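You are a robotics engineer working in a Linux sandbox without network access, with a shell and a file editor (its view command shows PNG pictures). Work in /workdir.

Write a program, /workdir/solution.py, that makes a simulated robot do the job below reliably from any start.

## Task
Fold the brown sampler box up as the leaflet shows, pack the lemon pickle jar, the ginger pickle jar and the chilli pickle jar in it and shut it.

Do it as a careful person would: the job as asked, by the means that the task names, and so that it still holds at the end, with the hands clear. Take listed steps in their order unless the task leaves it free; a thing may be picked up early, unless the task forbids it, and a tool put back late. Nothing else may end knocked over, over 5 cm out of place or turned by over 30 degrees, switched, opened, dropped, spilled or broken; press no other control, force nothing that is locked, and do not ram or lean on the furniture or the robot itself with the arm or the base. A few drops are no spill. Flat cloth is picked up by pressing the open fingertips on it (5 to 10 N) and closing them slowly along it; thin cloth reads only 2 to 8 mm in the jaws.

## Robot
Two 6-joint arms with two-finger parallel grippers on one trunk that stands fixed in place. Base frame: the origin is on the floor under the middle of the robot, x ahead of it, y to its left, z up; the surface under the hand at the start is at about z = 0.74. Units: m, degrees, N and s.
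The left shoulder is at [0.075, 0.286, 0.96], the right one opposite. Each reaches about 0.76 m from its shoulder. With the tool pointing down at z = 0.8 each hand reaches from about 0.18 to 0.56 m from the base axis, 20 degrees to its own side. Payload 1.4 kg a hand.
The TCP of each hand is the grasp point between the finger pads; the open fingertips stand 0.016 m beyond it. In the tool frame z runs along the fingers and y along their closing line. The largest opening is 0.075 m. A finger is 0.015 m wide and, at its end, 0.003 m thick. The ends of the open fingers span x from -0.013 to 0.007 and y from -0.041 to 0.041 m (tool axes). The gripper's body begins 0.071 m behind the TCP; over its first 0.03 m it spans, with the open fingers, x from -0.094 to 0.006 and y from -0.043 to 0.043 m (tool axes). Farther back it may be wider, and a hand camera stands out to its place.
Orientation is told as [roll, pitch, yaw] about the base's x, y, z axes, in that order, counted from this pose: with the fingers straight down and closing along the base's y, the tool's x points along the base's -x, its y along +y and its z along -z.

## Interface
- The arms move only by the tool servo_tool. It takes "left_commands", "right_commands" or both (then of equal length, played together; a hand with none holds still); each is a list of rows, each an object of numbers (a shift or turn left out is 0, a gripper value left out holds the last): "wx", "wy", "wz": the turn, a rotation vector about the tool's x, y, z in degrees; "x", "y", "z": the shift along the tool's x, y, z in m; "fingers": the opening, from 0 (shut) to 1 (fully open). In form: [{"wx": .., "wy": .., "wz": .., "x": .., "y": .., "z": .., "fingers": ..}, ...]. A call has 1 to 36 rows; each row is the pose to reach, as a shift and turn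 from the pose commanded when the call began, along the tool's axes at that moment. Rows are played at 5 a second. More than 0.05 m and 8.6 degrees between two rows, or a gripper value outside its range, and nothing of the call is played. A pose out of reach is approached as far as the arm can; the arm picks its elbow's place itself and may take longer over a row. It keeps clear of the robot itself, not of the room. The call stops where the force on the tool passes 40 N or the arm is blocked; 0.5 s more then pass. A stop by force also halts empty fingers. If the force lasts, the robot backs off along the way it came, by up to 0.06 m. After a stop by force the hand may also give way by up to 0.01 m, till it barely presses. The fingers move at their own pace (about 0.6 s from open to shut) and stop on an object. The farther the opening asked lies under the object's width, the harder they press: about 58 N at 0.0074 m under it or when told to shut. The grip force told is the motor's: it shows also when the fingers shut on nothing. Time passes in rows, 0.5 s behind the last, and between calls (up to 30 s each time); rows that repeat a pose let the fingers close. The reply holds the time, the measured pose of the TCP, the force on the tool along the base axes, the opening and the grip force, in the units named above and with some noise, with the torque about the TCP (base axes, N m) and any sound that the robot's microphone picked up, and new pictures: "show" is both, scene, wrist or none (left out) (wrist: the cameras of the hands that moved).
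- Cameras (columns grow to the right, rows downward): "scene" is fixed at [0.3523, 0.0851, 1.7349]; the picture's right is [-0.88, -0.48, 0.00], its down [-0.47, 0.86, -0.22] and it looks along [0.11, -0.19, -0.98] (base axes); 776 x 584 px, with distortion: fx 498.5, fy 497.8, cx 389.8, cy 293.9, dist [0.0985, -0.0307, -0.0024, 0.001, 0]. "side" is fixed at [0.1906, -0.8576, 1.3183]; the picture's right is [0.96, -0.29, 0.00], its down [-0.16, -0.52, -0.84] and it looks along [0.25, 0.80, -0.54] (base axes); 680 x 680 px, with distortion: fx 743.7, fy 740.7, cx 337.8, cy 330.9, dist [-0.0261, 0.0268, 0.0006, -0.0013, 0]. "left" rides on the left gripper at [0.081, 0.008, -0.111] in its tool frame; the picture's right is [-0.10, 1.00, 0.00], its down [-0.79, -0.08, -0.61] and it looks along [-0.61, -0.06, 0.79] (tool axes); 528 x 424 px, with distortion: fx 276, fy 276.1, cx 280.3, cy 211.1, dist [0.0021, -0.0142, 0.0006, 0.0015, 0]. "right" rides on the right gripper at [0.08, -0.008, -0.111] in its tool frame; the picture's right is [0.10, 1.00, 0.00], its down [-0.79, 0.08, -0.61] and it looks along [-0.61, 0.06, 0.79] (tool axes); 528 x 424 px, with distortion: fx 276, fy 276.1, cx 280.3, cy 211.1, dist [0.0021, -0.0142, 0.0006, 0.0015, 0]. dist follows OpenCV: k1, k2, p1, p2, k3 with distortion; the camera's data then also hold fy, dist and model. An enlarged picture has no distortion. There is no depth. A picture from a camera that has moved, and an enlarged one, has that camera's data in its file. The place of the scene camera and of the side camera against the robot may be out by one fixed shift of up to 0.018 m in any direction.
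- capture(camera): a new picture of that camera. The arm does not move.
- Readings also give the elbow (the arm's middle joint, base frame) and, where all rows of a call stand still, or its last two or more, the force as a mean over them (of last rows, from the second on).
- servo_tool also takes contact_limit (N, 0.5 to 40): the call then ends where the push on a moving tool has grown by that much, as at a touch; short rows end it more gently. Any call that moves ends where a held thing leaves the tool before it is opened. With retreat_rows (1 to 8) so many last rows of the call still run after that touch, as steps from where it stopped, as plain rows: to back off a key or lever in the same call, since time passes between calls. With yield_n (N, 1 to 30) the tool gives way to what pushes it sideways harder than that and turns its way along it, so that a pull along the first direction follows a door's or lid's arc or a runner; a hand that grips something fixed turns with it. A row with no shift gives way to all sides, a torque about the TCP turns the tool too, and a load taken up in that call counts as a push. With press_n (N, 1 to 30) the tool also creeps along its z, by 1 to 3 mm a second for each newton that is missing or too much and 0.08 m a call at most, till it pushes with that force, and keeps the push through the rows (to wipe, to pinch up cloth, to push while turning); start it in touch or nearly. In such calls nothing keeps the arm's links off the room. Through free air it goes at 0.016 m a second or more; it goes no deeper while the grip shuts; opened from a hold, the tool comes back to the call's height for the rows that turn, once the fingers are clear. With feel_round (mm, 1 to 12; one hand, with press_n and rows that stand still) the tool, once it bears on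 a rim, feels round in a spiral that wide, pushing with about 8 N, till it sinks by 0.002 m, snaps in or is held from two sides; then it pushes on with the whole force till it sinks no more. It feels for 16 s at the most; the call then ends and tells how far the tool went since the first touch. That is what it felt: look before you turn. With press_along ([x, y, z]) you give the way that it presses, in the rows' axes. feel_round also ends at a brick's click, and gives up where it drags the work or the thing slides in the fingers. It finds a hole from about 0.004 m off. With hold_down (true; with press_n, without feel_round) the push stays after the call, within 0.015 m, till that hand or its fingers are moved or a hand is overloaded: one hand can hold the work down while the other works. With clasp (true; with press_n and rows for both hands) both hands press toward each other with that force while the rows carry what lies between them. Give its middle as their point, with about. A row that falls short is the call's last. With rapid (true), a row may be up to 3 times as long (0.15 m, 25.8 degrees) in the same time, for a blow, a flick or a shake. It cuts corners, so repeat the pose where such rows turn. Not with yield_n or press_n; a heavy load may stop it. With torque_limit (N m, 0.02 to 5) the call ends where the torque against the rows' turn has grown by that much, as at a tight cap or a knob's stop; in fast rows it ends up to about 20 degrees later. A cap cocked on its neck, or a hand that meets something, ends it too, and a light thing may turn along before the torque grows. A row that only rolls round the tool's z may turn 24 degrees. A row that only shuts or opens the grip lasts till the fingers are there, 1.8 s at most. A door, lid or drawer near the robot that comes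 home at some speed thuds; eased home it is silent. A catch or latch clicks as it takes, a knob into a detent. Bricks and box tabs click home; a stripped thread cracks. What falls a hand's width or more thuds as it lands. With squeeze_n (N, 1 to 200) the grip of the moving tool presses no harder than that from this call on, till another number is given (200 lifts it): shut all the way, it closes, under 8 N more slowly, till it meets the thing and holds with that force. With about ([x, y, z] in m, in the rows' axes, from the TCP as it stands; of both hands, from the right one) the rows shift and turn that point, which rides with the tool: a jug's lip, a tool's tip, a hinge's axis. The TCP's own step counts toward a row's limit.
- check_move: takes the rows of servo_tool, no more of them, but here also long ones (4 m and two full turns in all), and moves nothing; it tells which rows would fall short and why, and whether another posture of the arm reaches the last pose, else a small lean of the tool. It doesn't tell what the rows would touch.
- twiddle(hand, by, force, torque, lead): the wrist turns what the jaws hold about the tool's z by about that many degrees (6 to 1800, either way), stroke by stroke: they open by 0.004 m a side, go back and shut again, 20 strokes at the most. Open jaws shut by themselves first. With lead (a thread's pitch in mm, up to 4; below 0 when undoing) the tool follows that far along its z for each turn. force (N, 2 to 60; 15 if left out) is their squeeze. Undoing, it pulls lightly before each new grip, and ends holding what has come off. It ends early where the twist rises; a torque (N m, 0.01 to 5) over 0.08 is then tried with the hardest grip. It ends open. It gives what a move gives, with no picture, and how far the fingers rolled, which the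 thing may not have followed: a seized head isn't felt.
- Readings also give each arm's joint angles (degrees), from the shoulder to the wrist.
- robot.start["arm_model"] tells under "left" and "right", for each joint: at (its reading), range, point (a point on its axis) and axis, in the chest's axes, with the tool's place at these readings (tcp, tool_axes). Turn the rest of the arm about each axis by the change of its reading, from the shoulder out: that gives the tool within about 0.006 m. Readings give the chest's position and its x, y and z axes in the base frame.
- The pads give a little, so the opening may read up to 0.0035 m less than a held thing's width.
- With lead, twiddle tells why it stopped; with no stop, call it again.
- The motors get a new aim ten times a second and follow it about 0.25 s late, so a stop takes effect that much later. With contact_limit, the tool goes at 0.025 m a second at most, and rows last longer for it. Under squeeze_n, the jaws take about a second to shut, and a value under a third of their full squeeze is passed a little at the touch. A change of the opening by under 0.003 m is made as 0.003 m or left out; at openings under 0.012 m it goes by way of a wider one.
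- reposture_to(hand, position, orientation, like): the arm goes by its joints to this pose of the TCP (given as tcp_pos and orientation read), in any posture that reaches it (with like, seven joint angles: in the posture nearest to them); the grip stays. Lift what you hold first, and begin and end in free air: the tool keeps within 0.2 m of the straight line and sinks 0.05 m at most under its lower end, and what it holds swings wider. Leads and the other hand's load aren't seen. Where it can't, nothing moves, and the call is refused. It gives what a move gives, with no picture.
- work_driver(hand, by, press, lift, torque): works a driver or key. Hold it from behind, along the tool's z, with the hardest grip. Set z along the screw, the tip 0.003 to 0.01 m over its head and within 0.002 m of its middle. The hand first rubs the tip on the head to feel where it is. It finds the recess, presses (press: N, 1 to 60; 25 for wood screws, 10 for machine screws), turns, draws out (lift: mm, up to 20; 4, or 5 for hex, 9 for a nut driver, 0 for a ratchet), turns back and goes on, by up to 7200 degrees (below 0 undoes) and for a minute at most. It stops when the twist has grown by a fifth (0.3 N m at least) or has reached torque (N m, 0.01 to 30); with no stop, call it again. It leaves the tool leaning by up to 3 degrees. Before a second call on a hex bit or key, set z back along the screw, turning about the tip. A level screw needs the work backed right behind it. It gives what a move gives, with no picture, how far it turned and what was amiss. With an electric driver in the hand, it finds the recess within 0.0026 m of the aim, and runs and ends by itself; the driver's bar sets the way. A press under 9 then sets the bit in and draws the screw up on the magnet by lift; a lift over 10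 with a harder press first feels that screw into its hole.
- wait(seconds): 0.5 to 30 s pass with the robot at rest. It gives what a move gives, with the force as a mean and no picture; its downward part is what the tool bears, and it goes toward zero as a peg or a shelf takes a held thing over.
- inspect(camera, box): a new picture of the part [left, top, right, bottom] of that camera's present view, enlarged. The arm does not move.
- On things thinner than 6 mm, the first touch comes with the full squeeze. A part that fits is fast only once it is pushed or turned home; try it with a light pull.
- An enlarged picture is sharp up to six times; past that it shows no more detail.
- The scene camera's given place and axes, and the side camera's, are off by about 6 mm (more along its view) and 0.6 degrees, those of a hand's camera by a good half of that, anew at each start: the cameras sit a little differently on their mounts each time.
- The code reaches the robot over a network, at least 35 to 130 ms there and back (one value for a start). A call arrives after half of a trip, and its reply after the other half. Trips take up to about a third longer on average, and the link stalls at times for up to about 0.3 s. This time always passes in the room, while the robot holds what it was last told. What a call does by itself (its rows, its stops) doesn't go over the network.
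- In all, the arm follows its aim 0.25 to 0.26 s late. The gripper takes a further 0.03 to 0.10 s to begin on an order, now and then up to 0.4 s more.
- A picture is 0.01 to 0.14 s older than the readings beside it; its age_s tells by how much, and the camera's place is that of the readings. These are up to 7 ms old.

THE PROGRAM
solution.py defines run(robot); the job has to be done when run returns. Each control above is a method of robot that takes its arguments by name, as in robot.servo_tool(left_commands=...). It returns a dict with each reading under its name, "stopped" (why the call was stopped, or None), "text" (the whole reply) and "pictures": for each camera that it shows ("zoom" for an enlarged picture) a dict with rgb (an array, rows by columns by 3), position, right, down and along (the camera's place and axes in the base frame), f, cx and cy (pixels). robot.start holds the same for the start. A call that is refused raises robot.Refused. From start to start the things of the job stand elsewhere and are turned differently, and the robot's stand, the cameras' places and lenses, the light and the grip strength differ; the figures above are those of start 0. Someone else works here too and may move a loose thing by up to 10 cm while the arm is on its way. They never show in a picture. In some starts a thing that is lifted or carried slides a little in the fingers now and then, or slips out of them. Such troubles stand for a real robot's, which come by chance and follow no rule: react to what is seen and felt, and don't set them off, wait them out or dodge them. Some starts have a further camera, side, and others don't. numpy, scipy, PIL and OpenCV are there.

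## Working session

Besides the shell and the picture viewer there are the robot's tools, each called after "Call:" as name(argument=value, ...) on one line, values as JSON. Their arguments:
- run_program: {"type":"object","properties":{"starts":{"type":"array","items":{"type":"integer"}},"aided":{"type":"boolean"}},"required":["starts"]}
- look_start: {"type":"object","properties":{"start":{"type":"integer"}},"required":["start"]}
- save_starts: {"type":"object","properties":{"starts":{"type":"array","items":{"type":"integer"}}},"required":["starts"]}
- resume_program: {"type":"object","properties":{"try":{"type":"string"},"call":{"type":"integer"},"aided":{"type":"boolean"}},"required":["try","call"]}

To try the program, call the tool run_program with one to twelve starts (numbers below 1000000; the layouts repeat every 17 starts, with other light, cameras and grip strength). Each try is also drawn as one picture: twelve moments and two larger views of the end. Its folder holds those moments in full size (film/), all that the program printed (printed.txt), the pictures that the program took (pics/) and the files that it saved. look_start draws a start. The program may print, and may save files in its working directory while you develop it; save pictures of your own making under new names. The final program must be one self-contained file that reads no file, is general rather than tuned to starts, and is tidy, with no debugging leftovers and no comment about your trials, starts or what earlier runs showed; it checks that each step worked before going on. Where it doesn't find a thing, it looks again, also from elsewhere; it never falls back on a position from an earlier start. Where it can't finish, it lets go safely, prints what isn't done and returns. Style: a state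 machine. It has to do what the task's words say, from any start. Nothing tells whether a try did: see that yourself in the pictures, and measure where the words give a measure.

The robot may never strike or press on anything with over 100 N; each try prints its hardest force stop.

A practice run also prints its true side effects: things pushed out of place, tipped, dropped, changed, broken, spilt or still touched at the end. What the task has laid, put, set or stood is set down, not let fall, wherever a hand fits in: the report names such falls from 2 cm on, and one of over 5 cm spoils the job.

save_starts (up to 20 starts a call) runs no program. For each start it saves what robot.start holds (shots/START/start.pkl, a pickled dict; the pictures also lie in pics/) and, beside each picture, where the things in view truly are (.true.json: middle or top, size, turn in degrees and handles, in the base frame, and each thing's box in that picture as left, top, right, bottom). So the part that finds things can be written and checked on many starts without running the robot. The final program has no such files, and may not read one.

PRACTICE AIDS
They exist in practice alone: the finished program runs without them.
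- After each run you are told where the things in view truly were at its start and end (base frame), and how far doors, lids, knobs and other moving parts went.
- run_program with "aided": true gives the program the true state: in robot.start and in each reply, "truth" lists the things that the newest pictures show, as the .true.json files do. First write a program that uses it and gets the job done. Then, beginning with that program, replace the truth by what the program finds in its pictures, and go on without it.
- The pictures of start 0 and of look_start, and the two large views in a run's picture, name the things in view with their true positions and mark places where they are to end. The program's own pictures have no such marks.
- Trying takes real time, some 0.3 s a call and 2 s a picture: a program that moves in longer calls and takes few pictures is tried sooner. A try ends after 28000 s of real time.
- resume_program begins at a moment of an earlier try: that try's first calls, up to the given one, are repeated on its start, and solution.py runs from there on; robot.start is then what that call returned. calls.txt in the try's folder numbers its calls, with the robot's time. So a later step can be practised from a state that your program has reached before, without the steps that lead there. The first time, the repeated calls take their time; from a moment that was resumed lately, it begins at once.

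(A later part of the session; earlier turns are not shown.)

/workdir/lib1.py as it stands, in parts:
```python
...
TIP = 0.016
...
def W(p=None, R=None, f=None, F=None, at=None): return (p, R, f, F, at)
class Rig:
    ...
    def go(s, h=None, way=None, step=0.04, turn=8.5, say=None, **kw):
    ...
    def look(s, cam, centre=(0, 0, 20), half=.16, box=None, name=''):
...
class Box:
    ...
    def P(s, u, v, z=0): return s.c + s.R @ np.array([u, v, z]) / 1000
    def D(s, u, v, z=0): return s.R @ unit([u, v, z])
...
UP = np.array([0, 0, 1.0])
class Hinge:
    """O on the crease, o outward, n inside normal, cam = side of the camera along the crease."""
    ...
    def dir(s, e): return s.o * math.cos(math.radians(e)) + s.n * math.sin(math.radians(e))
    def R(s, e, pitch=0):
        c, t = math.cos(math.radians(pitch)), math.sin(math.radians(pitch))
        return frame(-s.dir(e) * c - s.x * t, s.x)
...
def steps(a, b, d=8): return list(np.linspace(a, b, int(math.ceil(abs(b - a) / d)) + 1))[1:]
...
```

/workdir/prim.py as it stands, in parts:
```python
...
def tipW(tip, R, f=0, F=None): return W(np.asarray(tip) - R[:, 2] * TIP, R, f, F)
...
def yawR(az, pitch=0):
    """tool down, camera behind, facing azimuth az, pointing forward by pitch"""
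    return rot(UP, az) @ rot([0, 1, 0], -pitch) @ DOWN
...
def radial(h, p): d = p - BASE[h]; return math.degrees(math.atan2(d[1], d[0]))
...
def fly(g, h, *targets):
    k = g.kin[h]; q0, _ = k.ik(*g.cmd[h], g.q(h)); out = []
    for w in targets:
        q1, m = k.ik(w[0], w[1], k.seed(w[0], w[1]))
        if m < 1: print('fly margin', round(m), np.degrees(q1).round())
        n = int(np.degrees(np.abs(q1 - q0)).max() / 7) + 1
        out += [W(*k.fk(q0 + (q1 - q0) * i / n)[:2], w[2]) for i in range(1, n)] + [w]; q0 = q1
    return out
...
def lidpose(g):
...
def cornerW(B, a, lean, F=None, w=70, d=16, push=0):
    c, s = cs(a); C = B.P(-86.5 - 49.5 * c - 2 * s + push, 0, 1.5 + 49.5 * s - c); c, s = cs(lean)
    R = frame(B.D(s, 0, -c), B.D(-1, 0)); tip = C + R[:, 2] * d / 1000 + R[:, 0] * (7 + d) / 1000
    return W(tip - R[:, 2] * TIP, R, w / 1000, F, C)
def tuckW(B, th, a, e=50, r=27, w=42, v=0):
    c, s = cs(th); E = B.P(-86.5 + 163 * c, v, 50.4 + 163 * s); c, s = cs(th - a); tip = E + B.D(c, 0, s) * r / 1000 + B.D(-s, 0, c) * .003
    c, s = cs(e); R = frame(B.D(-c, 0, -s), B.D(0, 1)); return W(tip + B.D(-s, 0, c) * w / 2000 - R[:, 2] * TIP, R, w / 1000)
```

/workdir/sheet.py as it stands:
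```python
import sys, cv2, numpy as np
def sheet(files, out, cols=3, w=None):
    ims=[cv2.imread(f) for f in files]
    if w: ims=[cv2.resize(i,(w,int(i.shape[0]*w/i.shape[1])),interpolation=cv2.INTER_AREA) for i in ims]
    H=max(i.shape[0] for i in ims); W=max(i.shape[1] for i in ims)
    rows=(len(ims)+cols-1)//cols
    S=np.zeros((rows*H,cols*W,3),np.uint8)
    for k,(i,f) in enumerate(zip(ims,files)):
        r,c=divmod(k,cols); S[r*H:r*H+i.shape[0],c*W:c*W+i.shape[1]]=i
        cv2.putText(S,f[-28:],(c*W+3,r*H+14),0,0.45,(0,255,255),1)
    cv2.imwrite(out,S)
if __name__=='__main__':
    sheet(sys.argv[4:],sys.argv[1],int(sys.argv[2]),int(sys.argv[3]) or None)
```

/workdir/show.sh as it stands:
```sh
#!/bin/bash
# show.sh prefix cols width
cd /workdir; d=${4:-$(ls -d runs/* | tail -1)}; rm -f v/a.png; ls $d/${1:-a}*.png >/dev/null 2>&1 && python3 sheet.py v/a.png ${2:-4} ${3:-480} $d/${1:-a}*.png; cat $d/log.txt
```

Call:
resume_program(try="061_start0", call=278, aided=true)

```text
start 0: the program ran to its end; ended at 526 s after 25 calls; force stops 1, the hardest at 46 N; side effects: sampler front is still touched; sampler flap is still touched; picture: runs/062_start0/film.png
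truly, at the start (base frame, m): brown sampler box middle [0.341, -0.12, 0.741], turned 148.0 degrees; lemon pickle jar middle [0.472, 0.058, 0.76], turned 74.0 degrees; brown sampler box inside top [0.34, -0.122, 0.743], turned 148.0 degrees; ginger pickle jar middle [0.641, -0.131, 0.76], turned -167.0 degrees; chilli pickle jar middle [0.616, 0.123, 0.76], turned -70.0 degrees; brown sampler box back wall middle [0.282, -0.215, 0.741], turned to -0.0 degrees (shut 90.0, open 0.0); brown sampler box left back ear middle [0.372, -0.27, 0.741], turned to 0.0 degrees (shut 90.0, open 0.0); brown sampler box left side middle [0.431, -0.176, 0.741], turned to 0.0 degrees (shut 90.0, open 0.0); brown sampler box lid middle [0.226, -0.305, 0.741], turned to 0.0 degrees (shut 90.0, open 0.0); brown sampler box right back ear middle [0.192, -0.158, 0.741], turned to 0.0 degrees (shut 90.0, open 0.0); brown sampler box left lid wing middle [0.306, -0.358, 0.741], turned to 0.0 degrees (shut 90.0, open 0.0); brown sampler box right front ear middle [0.31, 0.031, 0.741], turned to -0.0 degrees (shut 90.0, open 0.0); brown sampler box right side middle [0.25, -0.064, 0.741], turned to 0.0 degrees (shut 90.0, open 0.0); brown sampler box front wall middle [0.399, -0.026, 0.741], turned to -0.0 degrees (shut 90.0, open 0.0); brown sampler box left front ear middle [0.49, -0.081, 0.741], turned to -0.0 degrees (shut 90.0, open 0.0); brown sampler box right lid wing middle [0.143, -0.257, 0.741], turned to 0.0 degrees (shut 90.0, open 0.0)
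truly, at the end (base frame, m): brown sampler box middle [0.409, -0.016, 0.748], turned 169.0 degrees; lemon pickle jar middle [0.521, 0.19, 0.76], turned 89.0 degrees; brown sampler box inside top [0.409, -0.018, 0.75], turned 169.0 degrees; ginger pickle jar middle [0.641, -0.131, 0.76], turned -167.0 degrees; chilli pickle jar middle [0.616, 0.123, 0.76], turned -70.0 degrees; brown sampler box front wall middle [0.425, 0.067, 0.78], turned to 89.5 degrees (shut 90.0, open 0.0); brown sampler box inner wall middle [0.424, 0.06, 0.78], turned to 99.3 degrees (shut 90.0, open 0.0); brown sampler box wall top middle [0.424, 0.062, 0.804], turned to 79.7 degrees (shut 90.0, open 0.0); brown sampler box right front ear middle [0.373, 0.073, 0.779], turned to 89.6 degrees (shut 90.0, open 0.0); brown sampler box left front ear middle [0.476, 0.054, 0.78], turned to 89.6 degrees (shut 90.0, open 0.0); brown sampler box lid flap middle [0.366, -0.247, 0.874], turned to 86.7 degrees (shut 90.0, open 0.0); brown sampler box lid middle [0.374, -0.205, 0.8], turned to 46.3 degrees (shut 90.0, open 0.0); brown sampler box right side middle [0.329, -0.003, 0.773], turned to 91.0 degrees (shut 90.0, open 0.0); brown sampler box left lid wing middle [0.451, -0.207, 0.816], turned to 92.5 degrees (shut 90.0, open 0.0); brown sampler box left side middle [0.49, -0.033, 0.773], turned to 88.8 degrees (shut 90.0, open 0.0); brown sampler box right lid wing middle [0.3, -0.179, 0.816], turned to 86.7 degrees (shut 90.0, open 0.0)
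truly, parts that move: brown sampler box back wall turns from 90 (shut) to 0 (open) degrees: -0 at the start, -2.4 to 32.8 on the way, -2.4 at the end; brown sampler box left back ear turns from 90 (shut) to 0 (open) degrees: 0 at the start, 0 to 93.8 on the way, 93.6 at the end; brown sampler box left side turns from 90 (shut) to 0 (open) degrees: 0 at the start, 0 to 88.8 on the way, 88.8 at the end; brown sampler box lid turns from 90 (shut) to 0 (open) degrees: 0 at the start, 0 to 61.1 on the way, 46.3 at the end; brown sampler box right back ear turns from 90 (shut) to 0 (open) degrees: 0 at the start, 0 to 91.5 on the way, 91.3 at the end; brown sampler box left lid wing turns from 90 (shut) to 0 (open) degrees: 0 at the start, 0 to 92.7 on the way, 92.5 at the end; brown sampler box right front ear turns from 90 (shut) to 0 (open) degrees: -0 at the start, -0 to 89.6 on the way, 89.6 at the end; brown sampler box right side turns from 90 (shut) to 0 (open) degrees: 0 at the start, 0 to 91.1 on the way, 91 at the end
```

```bash
cd /workdir; ./show.sh a 5 340; tail -1 $(ls -d runs/* | tail -1)/calls.txt
```

```text
resumed 0.0008 /workdir/runs/061_start0/rec.pkl
  >> 0  Lbe=94 Lside=89 Rbe=92 Rside=91 Rwing=77 back=32 flap=1 front=90 inner=98 lid=57 top=81 box 420 -29 741 66 0
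   lid [32. 57.] 0
by      t483.3 r tip(-123 112 146) z(0.02 0.00 -1.00) F(2 0 1) T(0.0 0.0 0.0) w52.5 g0
  >> 1  
sweep   t485.9 r tip(-122 58 146) z(0.02 0.01 -1.00) F(-3 7 -0) T(-0.2 -0.0 -0.1) w33.7 g0
  >> 2  Rwing=121 back=31 box 423 -34 741 69 0
shut    t487.7 r tip(-125 63 145) z(0.01 0.02 -1.00) F(2 3 1) T(-0.3 0.0 0.1) w7.6 g14
  >> 3  Rwing=165 back=29 flap=-8 lid=61 box 426 -37 741 71 0
off     t489.7 r tip(-109 120 252) z(0.03 0.00 -1.00) F(-3 0 -3) T(0.0 -0.0 0.0) w44.6 g0
  >> 4  Rwing=87 back=32 flap=-0 lid=58
roll    t502.3 l tip(83 20 17) z(0.00 -0.18 -0.98) F(-1 -1 -0) T(-0.0 -0.0 -0.0) w8.6 g58
carry   t504.9 l tip(71 53 17) z(0.03 -0.18 -0.98) F(2 5 1) T(-0.0 -0.1 -0.1) w8.6 g58
  >> 5  inner=100 box 403 -39 742 79 0
   lid [33. 57.] 2
by      t507.0 r tip(-128 26 209) z(0.13 -0.42 -0.90) F(0 0 2) T(0.0 0.0 0.0) w74.9 g0
pinch   t508.8 r tip(-196 24 192) z(0.35 -0.42 -0.84) F(0 -2 1) T(-0.1 -0.0 0.2) w2.0 g58
bent    t511.9 r tip(-268 25 82) z(-0.85 -0.43 -0.31) F(-4 1 2) T(0.1 -0.1 0.1) w2.0 g58
off     t514.7 r tip(-212 50 194) z(-0.45 -0.42 -0.79) F(-1 1 -2) T(-0.0 -0.0 0.0) w30.0 g0
  >> 6  Lfe=90 Rfe=90 flap=68 lid=37 box 403 -42 742 80 1
stop    t517.8 l tip(114 -1 41) z(-0.64 0.01 -0.77) F(1 1 1) T(0.0 -0.1 0.0) w0.0 g44
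  >> 7  Lwing=92
   ! stopped in row 26 (right hand): the force on the tool passed its limit at 46 N
behind  t525.6 r tip(-247 -2 45) z(0.47 -0.00 -0.88) F(-2 -2 1) T(-0.0 -0.1 -0.0) w70.3 g0
MOVE FELL SHORT
303 525.6 s servo_tool
```

View /workdir/v/a.png

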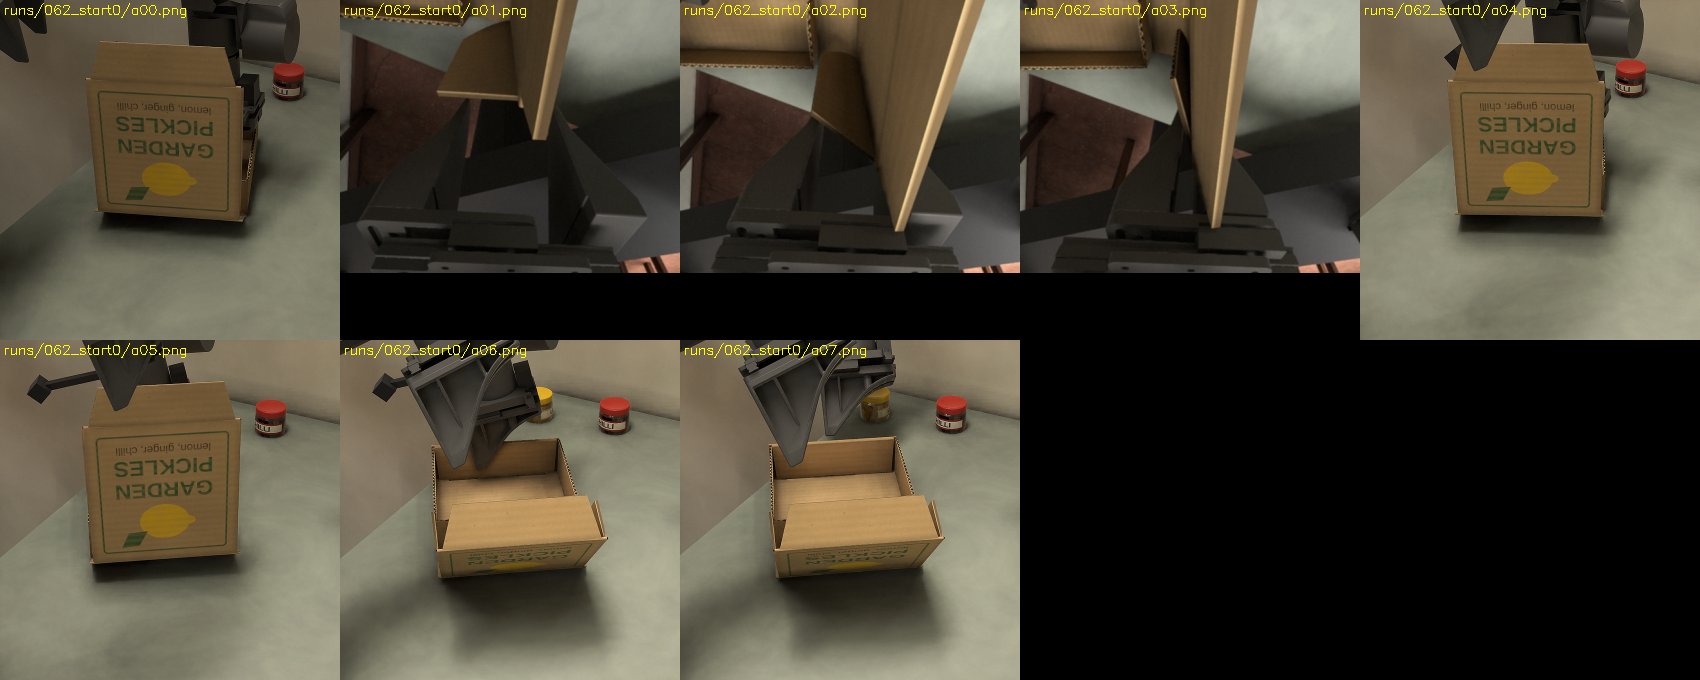

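```bash
cd /workdir; cat > e23.py <<'E'
def main(robot):
    g=Rig(robot,0); B=g.B; h='right'
    sv=lambda n='': g.look('side',(0,0,60),half=.15,name=n)
    tv=lambda n='': g.look('scene',(0,0,50),half=.12,name=n)
    H=Hinge(B.P(86.5,0,1.5),B.D(1,0),UP,B.D(0,1))
    def Lt(u,z,e=50,F=None,v=0): return tipW(B.P(u,v,z),H.R(e),0,F)
    w0=cornerW(B,28,30,d=7,push=-25); R=w0[1]
    g.go(h,fly(g,h,tipW(B.P(-310,0,200),R))+[tipW(B.P(-310,0,14),R,.07),w0],say='behind'); sv()
    def c(a): k=min(1,(a-28)/62); return cornerW(B,a,30-18*k,F=(B.D(1,0)*5-UP*6*max(0,k-.5)*2)*min(1,k*2+.2),d=7+7*k)
    for a0,a1 in ((28,60),(60,92)):
        A=steps(a0,a1,6); g.go(left=[Lt(90,42,F=-B.D(1,0)*3) for a in A],right=[c(a) for a in A],say=str(a1)); sv(); tv()
    g.go('left',[Lt(115,42)],say='free'); tv(); B=g.B
    bk,ld=lidpose(g); th=180-bk-ld
    g.go('left',[W(tuckW(B,th,70)[0]+B.D(1,0)*.04,tuckW(B,th,70)[1],.042),tuckW(B,th,72)],say='by flap'); g.look('left')
    g.go('left',[tuckW(B,t,72+(th-t)/(th-16)*33) for t in steps(th,16,4)],say='16'); g.look('left'); tv()
    g.go('left',[tuckW(B,t,103,r=27-(16-t)*1.5,w=42-(16-t)*1.5) for t in steps(16,8,2)],say='8'); g.look('left'); tv()
E
cat lib1.py prim.py e23.py > solution.py
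```

```text
(no output)
```

Call:
resume_program(try="062_start0", call=302, aided=true)

```text
start 0: the program ran to its end; ended at 531 s after 7 calls; force stops 1, the hardest at 43 N; side effects: sampler front is still touched; sampler lid is still touched; picture: runs/063_start0/film.png
truly, at the start (base frame, m): brown sampler box middle [0.341, -0.12, 0.741], turned 148.0 degrees; lemon pickle jar middle [0.472, 0.058, 0.76], turned 74.0 degrees; brown sampler box inside top [0.34, -0.122, 0.743], turned 148.0 degrees; ginger pickle jar middle [0.641, -0.131, 0.76], turned -167.0 degrees; chilli pickle jar middle [0.616, 0.123, 0.76], turned -70.0 degrees; brown sampler box back wall middle [0.282, -0.215, 0.741], turned to -0.0 degrees (shut 90.0, open 0.0); brown sampler box left back ear middle [0.372, -0.27, 0.741], turned to 0.0 degrees (shut 90.0, open 0.0); brown sampler box left side middle [0.431, -0.176, 0.741], turned to 0.0 degrees (shut 90.0, open 0.0); brown sampler box lid middle [0.226, -0.305, 0.741], turned to 0.0 degrees (shut 90.0, open 0.0); brown sampler box right back ear middle [0.192, -0.158, 0.741], turned to 0.0 degrees (shut 90.0, open 0.0); brown sampler box left lid wing middle [0.306, -0.358, 0.741], turned to 0.0 degrees (shut 90.0, open 0.0); brown sampler box right front ear middle [0.31, 0.031, 0.741], turned to -0.0 degrees (shut 90.0, open 0.0); brown sampler box right side middle [0.25, -0.064, 0.741], turned to 0.0 degrees (shut 90.0, open 0.0); brown sampler box front wall middle [0.399, -0.026, 0.741], turned to -0.0 degrees (shut 90.0, open 0.0); brown sampler box left front ear middle [0.49, -0.081, 0.741], turned to -0.0 degrees (shut 90.0, open 0.0); brown sampler box right lid wing middle [0.143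, -0.257, 0.741], turned to 0.0 degrees (shut 90.0, open 0.0)
truly, at the end (base frame, m): brown sampler box middle [0.409, -0.016, 0.742], turned 170.0 degrees; brown sampler box inside top [0.408, -0.017, 0.743], turned 170.0 degrees; ginger pickle jar middle [0.641, -0.131, 0.76], turned -167.0 degrees; chilli pickle jar middle [0.616, 0.123, 0.76], turned -70.0 degrees; brown sampler box wall top middle [0.423, 0.067, 0.791], turned to 79.7 degrees (shut 90.0, open 0.0); brown sampler box front wall middle [0.424, 0.07, 0.766], turned to 89.5 degrees (shut 90.0, open 0.0); brown sampler box inner wall middle [0.422, 0.063, 0.768], turned to 99.4 degrees (shut 90.0, open 0.0); brown sampler box left front ear middle [0.475, 0.057, 0.767], turned to 89.6 degrees (shut 90.0, open 0.0); brown sampler box back wall middle [0.391, -0.118, 0.759], turned to 45.2 degrees (shut 90.0, open 0.0); brown sampler box lid middle [0.394, -0.099, 0.849], turned to 71.3 degrees (shut 90.0, open 0.0); brown sampler box right back ear middle [0.341, -0.087, 0.767], turned to 91.3 degrees (shut 90.0, open 0.0); brown sampler box left back ear middle [0.448, -0.105, 0.767], turned to 94.0 degrees (shut 90.0, open 0.0); brown sampler box right side middle [0.328, -0.001, 0.766], turned to 88.5 degrees (shut 90.0, open 0.0); brown sampler box left side middle [0.489, -0.03, 0.766], turned to 88.8 degrees (shut 90.0, open 0.0); brown sampler box right lid wing middle [0.319, -0.067, 0.844], turned to 81.4 degrees (shut 90.0, open 0.0); brown sampler box left lid wing middle [0.472, -0.094, 0.844], turned to 92.5 degrees (shut 90.0, open 0.0)
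truly, parts that move: brown sampler box back wall turns from 90 (shut) to 0 (open) degrees: -0 at the start, -2.4 to 45.2 on the way, 45.2 at the end; brown sampler box left back ear turns from 90 (shut) to 0 (open) degrees: 0 at the start, 0 to 94 on the way, 94 at the end; brown sampler box left side turns from 90 (shut) to 0 (open) degrees: 0 at the start, 0 to 88.8 on the way, 88.8 at the end; brown sampler box lid turns from 90 (shut) to 0 (open) degrees: 0 at the start, 0 to 72.3 on the way, 71.3 at the end; brown sampler box right back ear turns from 90 (shut) to 0 (open) degrees: 0 at the start, 0 to 91.5 on the way, 91.3 at the end; brown sampler box left lid wing turns from 90 (shut) to 0 (open) degrees: 0 at the start, 0 to 92.5 on the way, 92.5 at the end; brown sampler box right front ear turns from 90 (shut) to 0 (open) degrees: -0 at the start, -0 to 90.8 on the way, 89.9 at the end; brown sampler box right side turns from 90 (shut) to 0 (open) degrees: 0 at the start, 0 to 91.1 on the way, 88.5 at the end
```

```bash
cd /workdir; ./show.sh a 4 420; tail -1 $(ls -d runs/* | tail -1)/calls.txt
```

```text
resumed 0.0003 /workdir/runs/062_start0/rec.pkl
behind  t526.2 r tip(-163 0 12) z(0.50 0.00 -0.87) F(-1 -1 1) T(0.0 -0.0 0.0) w70.3 g0
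  >> 0  Lbe=94 Lside=89 Lwing=92 Rbe=91 Rfe=90 Rside=91 Rwing=87 back=28 front=90 inner=99 lid=70 top=80 box 404 -40 741 79 0
60      t528.2 l tip(95 3 36) z(-0.62 -0.02 -0.79) F(8 -2 0) T(-0.0 -0.0 -0.0) w0.0 g44
60      t528.2 r tip(-122 -3 33) z(0.39 0.01 -0.92) F(-15 -0 8) T(0.0 -1.8 0.1) w70.3 g0
  >> 1  Rfe=91 Rside=89 Rwing=82 back=44 lid=72 box 406 -32 745 80 3
  >> 2  Lfe=91
   ! stopped in row 6 (right hand): the force on the tool passed its limit at 43 N
92      t530.6 l tip(104 1 29) z(-0.55 -0.01 -0.84) F(3 -1 -0) T(0.0 -0.0 0.0) w0.0 g44
92      t530.6 r tip(-145 5 41) z(0.13 0.01 -0.99) F(-4 1 3) T(-0.0 -0.2 0.1) w70.3 g0
MOVE FELL SHORT
309 530.6 s servo_tool
```

View /workdir/v/a.png

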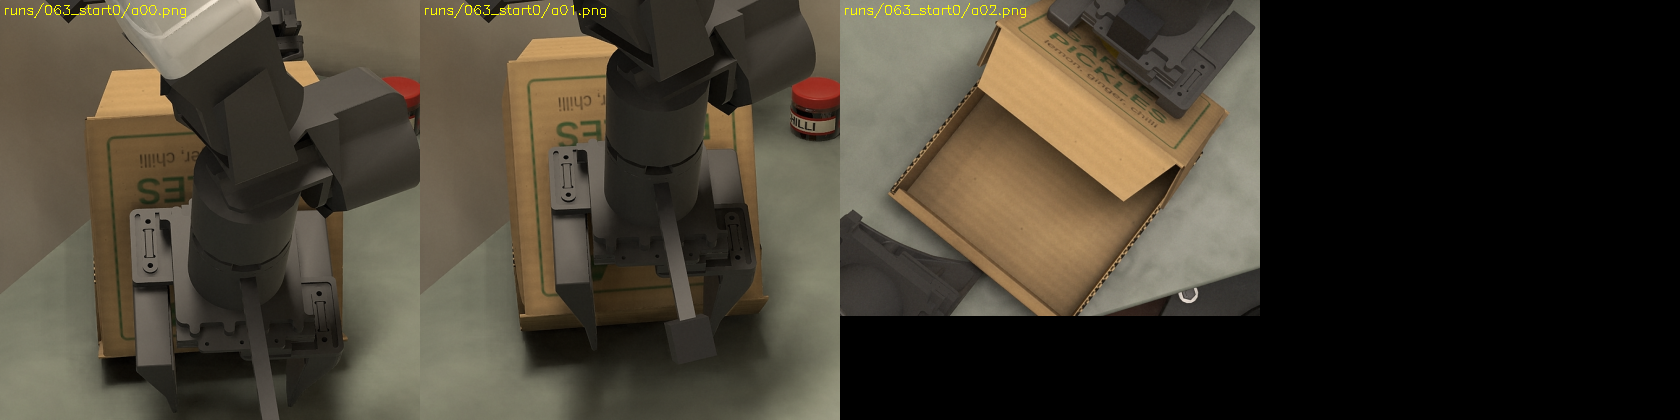

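```bash
cd /workdir
cat > e24.py <<'E'
def main(robot):
    g=Rig(robot,0); B=g.B; h='right'
    sv=lambda n='': g.look('side',(0,0,60),half=.15,name=n)
    tv=lambda n='': g.look('scene',(0,0,50),half=.12,name=n)
    H=Hinge(B.P(86.5,0,1.5),B.D(1,0),UP,B.D(0,1))
    def Lt(u,z,e=50,F=None,v=0): return tipW(B.P(u,v,z),H.R(e),0,F)
    V=0; F=Hinge(B.P(-86.5,V,1.5),B.D(-1,0),UP,B.D(0,1))
    def lo(tip,e,w,Fo=None):
        R=F.R(e); return W(tip+F.dir(e+90)*w/2000-R[:,2]*TIP,R,w/1000,Fo,tip)
    def at(a,r,e,w,M=0): return lo(F.O+F.dir(a)*r/1000+F.dir(a-90)*.003,e,w,F.dir(min(a,80)+105)*M if M else None)
    def T(u,z,e=45,w=0): return lo(B.P(u,V,z),e,w)
    g.go(h,fly(g,h,T(-290,215,80),T(-290,100,45))+[T(-200,40,35),T(-150,12,35),T(-125,13,35)],say='low')
    A=steps(25,92); g.go(left=[Lt(90,44,F=-B.D(1,0)*6*k/len(A)) for k in range(len(A))],right=[at(a,39,35,0,6) for a in A],say='92'); tv()
    g.go(h,[at(92,40,35,w,6) for w in (8,16,30,50,75,75)],say='open'); tv()
    for e in (45,53,60):
        g.go(h,[at(92,38,e-3,75,6),at(92,38,e,75,6)],say=str(e)); tv()
    g.look('left')
E
cat lib1.py prim.py e24.py > solution.py
```

```text
(no output)
```

Call:
resume_program(try="062_start0", call=302, aided=true)

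```text
start 0: the program ran to its end; ended at 533 s after 13 calls; force stops 0; side effects: sampler is still touched; picture: runs/064_start0/film.png
truly, at the start (base frame, m): brown sampler box middle [0.341, -0.12, 0.741], turned 148.0 degrees; lemon pickle jar middle [0.472, 0.058, 0.76], turned 74.0 degrees; brown sampler box inside top [0.34, -0.122, 0.743], turned 148.0 degrees; ginger pickle jar middle [0.641, -0.131, 0.76], turned -167.0 degrees; chilli pickle jar middle [0.616, 0.123, 0.76], turned -70.0 degrees; brown sampler box back wall middle [0.282, -0.215, 0.741], turned to -0.0 degrees (shut 90.0, open 0.0); brown sampler box left back ear middle [0.372, -0.27, 0.741], turned to 0.0 degrees (shut 90.0, open 0.0); brown sampler box left side middle [0.431, -0.176, 0.741], turned to 0.0 degrees (shut 90.0, open 0.0); brown sampler box lid middle [0.226, -0.305, 0.741], turned to 0.0 degrees (shut 90.0, open 0.0); brown sampler box right back ear middle [0.192, -0.158, 0.741], turned to 0.0 degrees (shut 90.0, open 0.0); brown sampler box left lid wing middle [0.306, -0.358, 0.741], turned to 0.0 degrees (shut 90.0, open 0.0); brown sampler box right front ear middle [0.31, 0.031, 0.741], turned to -0.0 degrees (shut 90.0, open 0.0); brown sampler box right side middle [0.25, -0.064, 0.741], turned to 0.0 degrees (shut 90.0, open 0.0); brown sampler box front wall middle [0.399, -0.026, 0.741], turned to -0.0 degrees (shut 90.0, open 0.0); brown sampler box left front ear middle [0.49, -0.081, 0.741], turned to -0.0 degrees (shut 90.0, open 0.0); brown sampler box right lid wing middle [0.143, -0.257, 0.741], turned to 0.0 degrees (shut 90.0, open 0.0)
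truly, at the end (base frame, m): brown sampler box middle [0.426, -0.019, 0.821], turned -154.0 degrees; lemon pickle jar middle [0.521, 0.19, 0.76], turned 89.0 degrees; brown sampler box inside top [0.425, -0.018, 0.823], turned -154.0 degrees; ginger pickle jar middle [0.641, -0.131, 0.76], turned -167.0 degrees; chilli pickle jar middle [0.616, 0.123, 0.76], turned -70.0 degrees; brown sampler box wall top middle [0.392, 0.052, 0.764], turned to 76.4 degrees (shut 90.0, open 0.0); brown sampler box inner wall middle [0.402, 0.031, 0.758], turned to 102.5 degrees (shut 90.0, open 0.0); brown sampler box front wall middle [0.401, 0.032, 0.751], turned to 89.6 degrees (shut 90.0, open 0.0); brown sampler box left front ear middle [0.449, 0.054, 0.754], turned to 89.6 degrees (shut 90.0, open 0.0); brown sampler box left side middle [0.49, 0.037, 0.831], turned to 88.8 degrees (shut 90.0, open 0.0); brown sampler box right side middle [0.343, -0.033, 0.83], turned to 90.9 degrees (shut 90.0, open 0.0); brown sampler box right front ear middle [0.355, 0.008, 0.753], turned to 89.6 degrees (shut 90.0, open 0.0); brown sampler box right back ear middle [0.381, -0.052, 0.906], turned to 90.6 degrees (shut 90.0, open 0.0); brown sampler box back wall middle [0.439, -0.048, 0.925], turned to 26.7 degrees (shut 90.0, open 0.0); brown sampler box left back ear middle [0.478, -0.004, 0.906], turned to 92.9 degrees (shut 90.0, open 0.0); brown sampler box left lid wing middle [0.47, 0.063, 0.967], turned to 92.5 degrees (shut 90.0, open 0.0)
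truly, parts that move: brown sampler box back wall turns from 90 (shut) to 0 (open) degrees: -0 at the start, -0 to 40.3 on the way, 26.7 at the end; brown sampler box left back ear turns from 90 (shut) to 0 (open) degrees: 0 at the start, 0 to 93.5 on the way, 92.9 at the end; brown sampler box left side turns from 90 (shut) to 0 (open) degrees: 0 at the start, 0 to 88.8 on the way, 88.8 at the end; brown sampler box lid turns from 90 (shut) to 0 (open) degrees: 0 at the start, 0 to 58.9 on the way, 58.9 at the end; brown sampler box right back ear turns from 90 (shut) to 0 (open) degrees: 0 at the start, 0 to 91.3 on the way, 90.6 at the end; brown sampler box left lid wing turns from 90 (shut) to 0 (open) degrees: 0 at the start, 0 to 92.5 on the way, 92.5 at the end; brown sampler box right front ear turns from 90 (shut) to 0 (open) degrees: -0 at the start, -0 to 90 on the way, 89.6 at the end; brown sampler box right side turns from 90 (shut) to 0 (open) degrees: 0 at the start, 0 to 91 on the way, 90.9 at the end
```

```bash
cd /workdir; ./show.sh a 3 500; tail -1 $(ls -d runs/* | tail -1)/calls.txt
```

```text
resumed 0.0003 /workdir/runs/062_start0/rec.pkl
low     t524.4 r tip(-126 0 11) z(0.82 -0.00 -0.58) F(-4 -3 -2) T(0.0 -0.1 0.0) w0.0 g44
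92      t526.9 l tip(89 1 43) z(-0.64 -0.01 -0.76) F(6 1 -0) T(0.0 -0.0 -0.0) w0.0 g45
92      t526.9 r tip(-89 1 38) z(0.81 0.00 -0.58) F(-7 -4 -4) T(0.0 -0.0 -0.0) w0.0 g43
  >> 0  Lbe=93 Lfe=90 Lside=89 Lwing=92 Rbe=91 Rfe=90 back=40 front=90 inner=101 lid=55 top=78 box 400 -46 760 81 12
open    t528.9 r tip(-55 -2 79) z(0.84 -0.01 -0.54) F(-1 -2 -1) T(-0.0 0.0 -0.0) w74.9 g0
  >> 1  Rside=91 back=25 box 398 -51 826 81 46
45      t530.1 r tip(-40 -3 76) z(0.76 -0.01 -0.65) F(-0 -1 -2) T(-0.0 -0.1 0.1) w74.9 g0
  >> 2  inner=102 lid=57 top=76 box 397 -47 835 81 52
53      t531.4 r tip(-37 -7 73) z(0.66 -0.01 -0.75) F(-2 3 -0) T(-0.0 -0.1 0.1) w74.9 g0
  >> 3   box 398 -44 844 81 57
60      t532.8 r tip(-34 -9 70) z(0.58 -0.01 -0.82) F(-1 3 1) T(0.0 -0.0 0.0) w74.9 g0
  >> 4  back=28 box 405 -42 841 -261 71
  >> 5   box 425 -21 827 -248 70
315 533.1 s inspect
```

View /workdir/v/a.png

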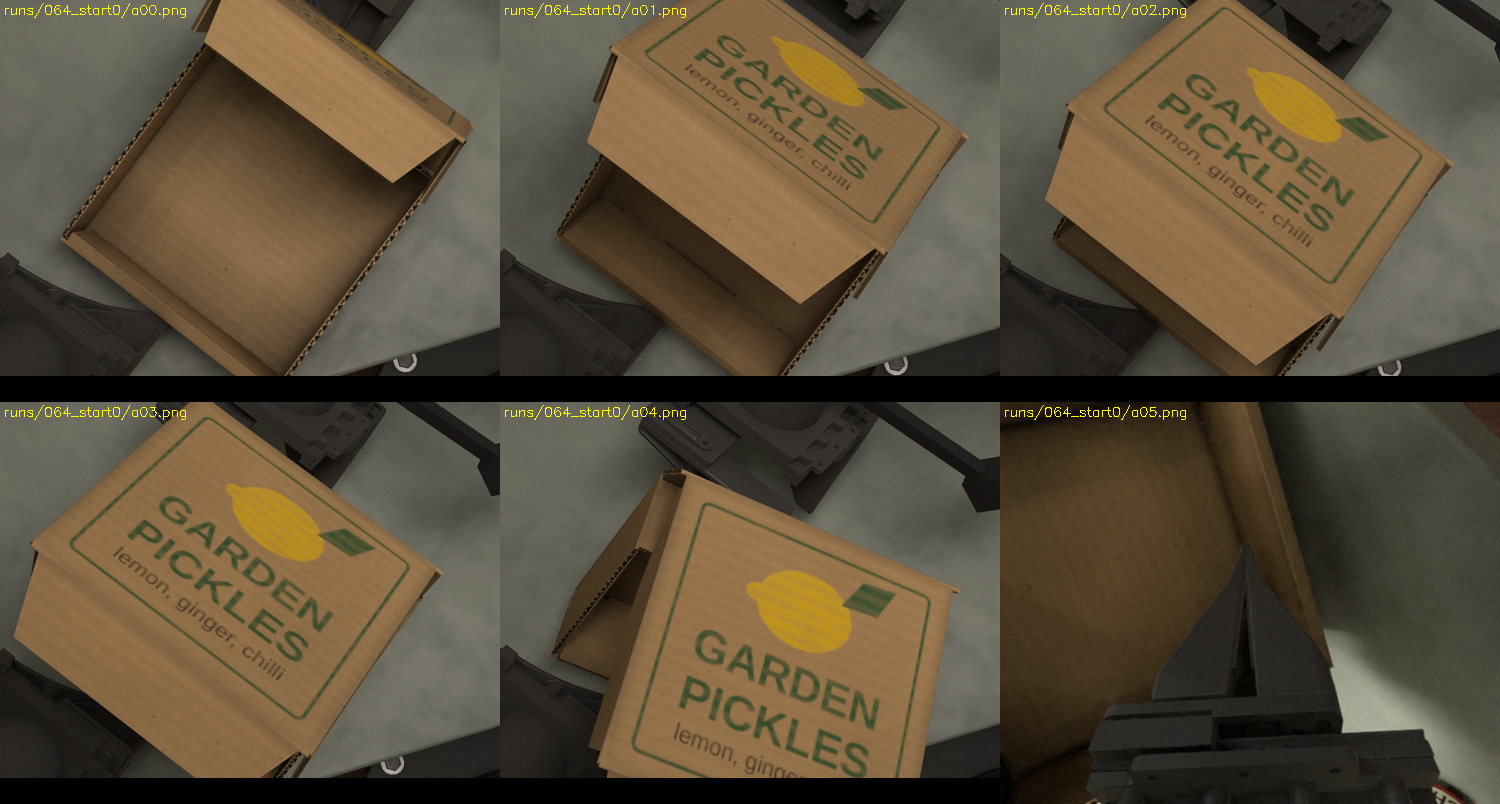

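```bash
cd /workdir; cat >> prim.py <<'E'
def packjar(g, h, c, pitch, to):
    B = g.B; c = np.r_[c, .766]; R = yawR(radial(h, c), pitch)
    g.go(h, fly(g, h, W(c + UP * .1 - R[:, 2] * .03, R, .075)) + [W(c - R[:, 2] * .05, R), W(c, R)], say='at jar')
    g.go(h, [W(f=0)] * 3, say='grip'); g.go(h, [W(c + UP * .09, R)]); g.robot.wait(seconds=1)
    az = math.degrees(math.atan2(B.R[1, 0], B.R[0, 0])) - 90; R2 = yawR(az, pitch); p = B.P(*to, 30)
    g.go(h, [W(p + UP * .09, R2), W(p + UP * .02, R2), W(p + UP * .005, R2), W(p, R2), W(p, R2)], say='set')
    g.go(h, [W(f=.054)] * 2 + [W(p + UP * .05, R2), W(p + UP * .11, R2)])
E
cat > e25.py <<'E'
def main(robot):
    g=Rig(robot,0); B=g.B; h='right'
    tv=lambda n='': g.look('scene',(0,0,50),half=.12,name=n)
    H=Hinge(B.P(86.5,0,1.5),B.D(1,0),UP,B.D(0,1))
    def Lt(u,z,e=50,F=None,v=0): return tipW(B.P(u,v,z),H.R(e),0,F)
    g.go('left',[Lt(120,50),Lt(160,120,60)]); g.go('left',fly(g,'left',W([.45,.22,.9],yawR(-10))))
    g.go(h,fly(g,h,W([.5,-.25,.98],yawR(0,15))))
    packjar(g,h,(.641,-.131),30,(-35,-33))
    g.go(h,[W([.5,-.15,.97],yawR(0,20)),W([.42,-.33,1.0],yawR(0,15))])
    packjar(g,'left',(.616,.123),25,(-35,33))
    packjar(g,'left',(.521,.19),10,(32,0))
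    g.go('left',fly(g,'left',Lt(160,120,60))+[Lt(120,48)]); tv(); B=g.B;  H=Hinge(B.P(86.5,0,1.5),B.D(1,0),UP,B.D(0,1))
    g.go('left',[Lt(91,44)])
    V=0; F=Hinge(B.P(-86.5,V,1.5),B.D(-1,0),UP,B.D(0,1))
    def lo(tip,e,w,Fo=None):
        R=F.R(e); return W(tip+F.dir(e+90)*w/2000-R[:,2]*TIP,R,w/1000,Fo,tip)
    def T(u,z,e=45,w=0,M=0): return lo(B.P(u,V,z),e,w,B.D(1,0,-.3)*M if M else None)
    g.go(h,fly(g,h,T(-290,215,80),T(-290,100,45))+[T(-200,45,35),T(-145,32,35)],say='low'); g.look('side',(-50,0,60))
    for U in ([-135,-125,-118,-111],[-104,-98,-92,-88,-88]):
        g.go(left=[Lt(90,44,F=-B.D(1,0)*7*(u+140)/50) for u in U],right=[T(u,33,35,0,7*(u+140)/50) for u in U],say=str(U[-1])); tv()
E
cat lib1.py prim.py e25.py > solution.py
```

```text
(no output)
```

Call:
resume_program(try="062_start0", call=302, aided=true)

```text
start 0: the program ran to its end; ended at 578 s after 31 calls; force stops 1, the hardest at 44 N; side effects: sampler front is still touched; sampler lid is still touched; picture: runs/065_start0/film.png
truly, at the start (base frame, m): brown sampler box middle [0.341, -0.12, 0.741], turned 148.0 degrees; lemon pickle jar middle [0.472, 0.058, 0.76], turned 74.0 degrees; brown sampler box inside top [0.34, -0.122, 0.743], turned 148.0 degrees; ginger pickle jar middle [0.641, -0.131, 0.76], turned -167.0 degrees; chilli pickle jar middle [0.616, 0.123, 0.76], turned -70.0 degrees; brown sampler box back wall middle [0.282, -0.215, 0.741], turned to -0.0 degrees (shut 90.0, open 0.0); brown sampler box left back ear middle [0.372, -0.27, 0.741], turned to 0.0 degrees (shut 90.0, open 0.0); brown sampler box left side middle [0.431, -0.176, 0.741], turned to 0.0 degrees (shut 90.0, open 0.0); brown sampler box lid middle [0.226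, -0.305, 0.741], turned to 0.0 degrees (shut 90.0, open 0.0); brown sampler box right back ear middle [0.192, -0.158, 0.741], turned to 0.0 degrees (shut 90.0, open 0.0); brown sampler box left lid wing middle [0.306, -0.358, 0.741], turned to 0.0 degrees (shut 90.0, open 0.0); brown sampler box right front ear middle [0.31, 0.031, 0.741], turned to -0.0 degrees (shut 90.0, open 0.0); brown sampler box right side middle [0.25, -0.064, 0.741], turned to 0.0 degrees (shut 90.0, open 0.0); brown sampler box front wall middle [0.399, -0.026, 0.741], turned to -0.0 degrees (shut 90.0, open 0.0); brown sampler box left front ear middle [0.49, -0.081, 0.741], turned to -0.0 degrees (shut 90.0, open 0.0); brown sampler box right lid wing middle [0.143, -0.257, 0.741], turned to 0.0 degrees (shut 90.0, open 0.0)
truly, at the end (base frame, m): brown sampler box middle [0.405, -0.016, 0.741], turned 170.0 degrees; lemon pickle jar middle [0.41, 0.016, 0.763], turned 93.0 degrees; brown sampler box inside top [0.405, -0.018, 0.743], turned 170.0 degrees; ginger pickle jar middle [0.435, -0.057, 0.763], turned 167.0 degrees; chilli pickle jar middle [0.367, -0.045, 0.763], turned -62.0 degrees; brown sampler box wall top middle [0.42, 0.066, 0.791], turned to 79.3 degrees (shut 90.0, open 0.0); brown sampler box front wall middle [0.42, 0.069, 0.766], turned to 90.3 degrees (shut 90.0, open 0.0); brown sampler box inner wall middle [0.419, 0.062, 0.767], turned to 99.7 degrees (shut 90.0, open 0.0); brown sampler box back wall middle [0.387, -0.123, 0.753], turned to 28.2 degrees (shut 90.0, open 0.0); brown sampler box right front ear middle [0.369, 0.075, 0.766], turned to 89.8 degrees (shut 90.0, open 0.0); brown sampler box left front ear middle [0.472, 0.057, 0.767], turned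 to 89.8 degrees (shut 90.0, open 0.0); brown sampler box lid middle [0.387, -0.124, 0.844], turned to 75.7 degrees (shut 90.0, open 0.0); brown sampler box left back ear middle [0.445, -0.106, 0.767], turned to 93.5 degrees (shut 90.0, open 0.0); brown sampler box right back ear middle [0.338, -0.088, 0.765], turned to 91.2 degrees (shut 90.0, open 0.0); brown sampler box left lid wing middle [0.465, -0.119, 0.842], turned to 92.5 degrees (shut 90.0, open 0.0); brown sampler box right lid wing middle [0.313, -0.092, 0.842], turned to 86.5 degrees (shut 90.0, open 0.0)
truly, parts that move: brown sampler box back wall turns from 90 (shut) to 0 (open) degrees: -0 at the start, -0 to 28.2 on the way, 28.2 at the end; brown sampler box left back ear turns from 90 (shut) to 0 (open) degrees: 0 at the start, 0 to 93.6 on the way, 93.5 at the end; brown sampler box left side turns from 90 (shut) to 0 (open) degrees: 0 at the start, 0 to 88.8 on the way, 88.8 at the end; brown sampler box lid turns from 90 (shut) to 0 (open) degrees: 0 at the start, 0 to 84.8 on the way, 75.7 at the end; brown sampler box right back ear turns from 90 (shut) to 0 (open) degrees: 0 at the start, 0 to 91.3 on the way, 91.2 at the end; brown sampler box left lid wing turns from 90 (shut) to 0 (open) degrees: 0 at the start, 0 to 92.5 on the way, 92.5 at the end; brown sampler box right front ear turns from 90 (shut) to 0 (open) degrees: -0 at the start, -0 to 90.1 on the way, 89.8 at the end; brown sampler box right side turns from 90 (shut) to 0 (open) degrees: 0 at the start, 0 to 91 on the way, 91 at the end
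```

```bash
cd /workdir; ./show.sh a 4 420; tail -1 $(ls -d runs/* | tail -1)/calls.txt
```

```text
resumed 0.0003 /workdir/runs/062_start0/rec.pkl
at jar  t528.3 r tip(-41 -257 15) z(0.22 -0.45 -0.86) F(-3 8 1) T(-0.0 -0.0 0.0) w74.9 g0
grip    t529.9 r tip(-41 -256 15) z(0.23 -0.45 -0.86) F(5 -10 1) T(0.1 0.1 -0.0) w42.9 g58
set     t535.7 r tip(-34 -39 17) z(0.00 -0.50 -0.87) F(0 0 0) T(0.1 -0.0 0.0) w42.9 g59
at jar  t543.6 l tip(198 -184 12) z(-0.06 -0.41 -0.91) F(-1 9 1) T(-0.1 -0.1 0.0) w74.6 g0
grip    t545.1 l tip(200 -187 11) z(-0.05 -0.42 -0.91) F(-0 0 -0) T(-0.0 -0.0 -0.0) w42.9 g57
set     t551.3 l tip(-34 28 15) z(0.00 -0.42 -0.91) F(-1 1 5) T(-0.0 -0.0 0.0) w42.9 g58
at jar  t557.7 l tip(250 -78 11) z(-0.00 -0.18 -0.98) F(1 5 1) T(0.1 -0.0 0.0) w74.9 g0
grip    t559.1 l tip(249 -78 11) z(-0.00 -0.18 -0.98) F(0 -6 3) T(-0.0 0.1 0.0) w42.6 g58
set     t565.0 l tip(32 -2 16) z(0.00 -0.18 -0.98) F(-3 -3 6) T(-0.1 -0.1 -0.0) w42.6 g58
  >> 0  Lfe=90 Lside=89 Lwing=92 Rbe=91 Rfe=90 Rside=91 flap=68 front=90 inner=99 lid=38 top=80 box 403 -42 741 80 0
low     t574.3 r tip(-142 0 36) z(0.83 0.00 -0.56) F(-1 -1 0) T(0.0 -0.1 0.0) w0.0 g44
  >> 1  Lbe=94 Rwing=87 back=10 lid=54 box 402 -33 741 81 0
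-111    t576.1 l tip(89 -5 38) z(-0.62 -0.00 -0.79) F(9 -3 -0) T(-0.1 -0.0 -0.0) w0.0 g41
-111    t576.1 r tip(-122 1 35) z(0.82 -0.01 -0.57) F(-15 2 8) T(0.0 0.0 0.0) w0.0 g45
  >> 2  back=24 lid=85 box 403 -29 741 81 0
   ! stopped in row 5 (right hand): the force on the tool passed its limit at 44 N
-88     t577.8 l tip(101 -3 34) z(-0.56 -0.00 -0.83) F(4 0 1) T(0.0 -0.1 -0.0) w0.0 g40
-88     t577.8 r tip(-115 5 34) z(0.80 0.00 -0.59) F(-4 2 4) T(0.0 0.0 -0.0) w0.0 g0
MOVE FELL SHORT
333 577.8 s servo_tool
```

View /workdir/v/a.png

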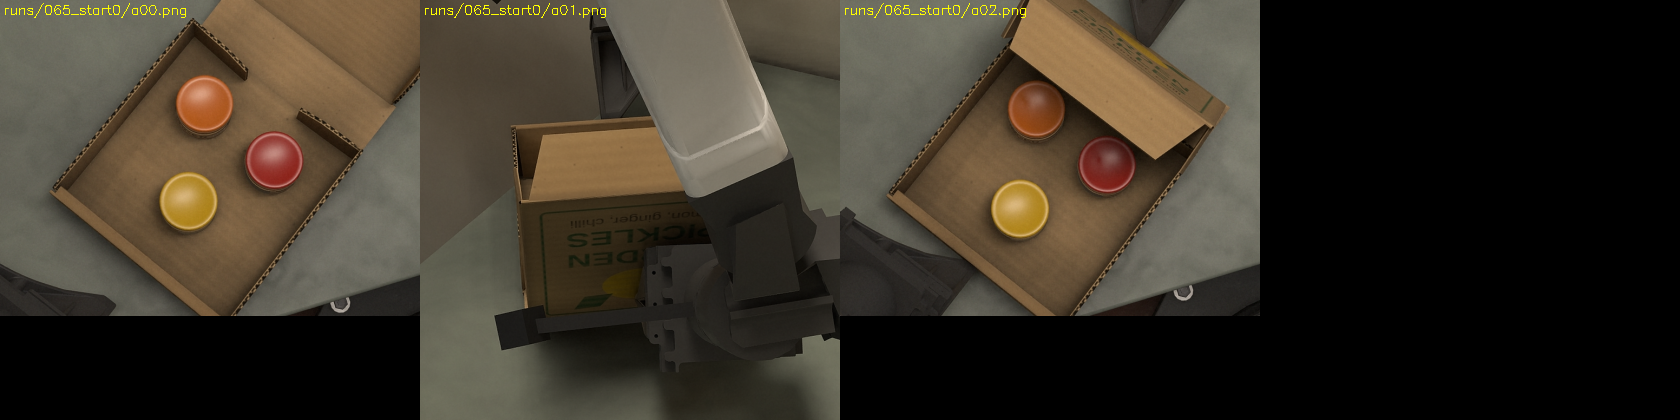

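```bash
cd /workdir; tail -10 runs/065_start0/calls.txt | tr '\n' ';'
cat > e26.py <<'E'
def main(robot):
    g=Rig(robot,0); B=g.B; h='right'
    tv=lambda n='': g.look('scene',(0,0,50),half=.12,name=n)
    H=Hinge(B.P(86.5,0,1.5),B.D(1,0),UP,B.D(0,1))
    def Lt(u,z,e=50,F=None,v=0): return tipW(B.P(u,v,z),H.R(e),0,F)
    V=0; F=Hinge(B.P(-86.5,V,1.5),B.D(-1,0),UP,B.D(0,1))
    def lo(tip,e,w,Fo=None):
        R=F.R(e); return W(tip+F.dir(e+90)*w/2000-R[:,2]*TIP,R,w/1000,Fo,tip)
    def T(u,z,e=45,w=0,M=0): return lo(B.P(u,V,z),e,w,B.D(1,0,-.3)*M if M else None)
    g.go('left',[Lt(87,44)]); g.look('left')
    g.go(h,fly(g,h,T(-290,215,80),T(-290,100,45))+[T(-220,25,35),T(-170,9,35),T(-122,9,35),T(-119,18,35),T(-116,26,35)],say='low'); tv()
    for U in ([(-112,30,2),(-108,32,3),(-104,33,4)],[(-100,33,5),(-96,33,6),(-92,33,7),(-88,33,7),(-88,33,7)]):
        g.go(left=[Lt(87,44,F=-B.D(1,0)*m) for u,z,m in U],right=[T(u,z,35,0,m) for u,z,m in U],say=str(U[-1][0])); tv()
    g.go(h,[T(-88,z,35,0,6) for z in (36,39,42,44)],say='up'); tv()
    g.go(h,[T(-88,44,35,w,6) for w in (8,16,30,50,75,75)],say='open'); tv()
    for e in (48,58):
        g.go(h,[T(-88,41,e-5,75,6),T(-88,39,e,75,6)],say=str(e)); tv()
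    g.look('left')
E
cat lib1.py prim.py e26.py > solution.py
```

```text
324 565.0 s servo_tool;325 567.3 s servo_tool;326 569.8 s servo_tool;327 569.9 s inspect;328 570.8 s servo_tool;329 574.3 s servo_tool;330 574.6 s inspect;331 576.1 s servo_tool;332 576.2 s inspect;333 577.8 s servo_tool;
```

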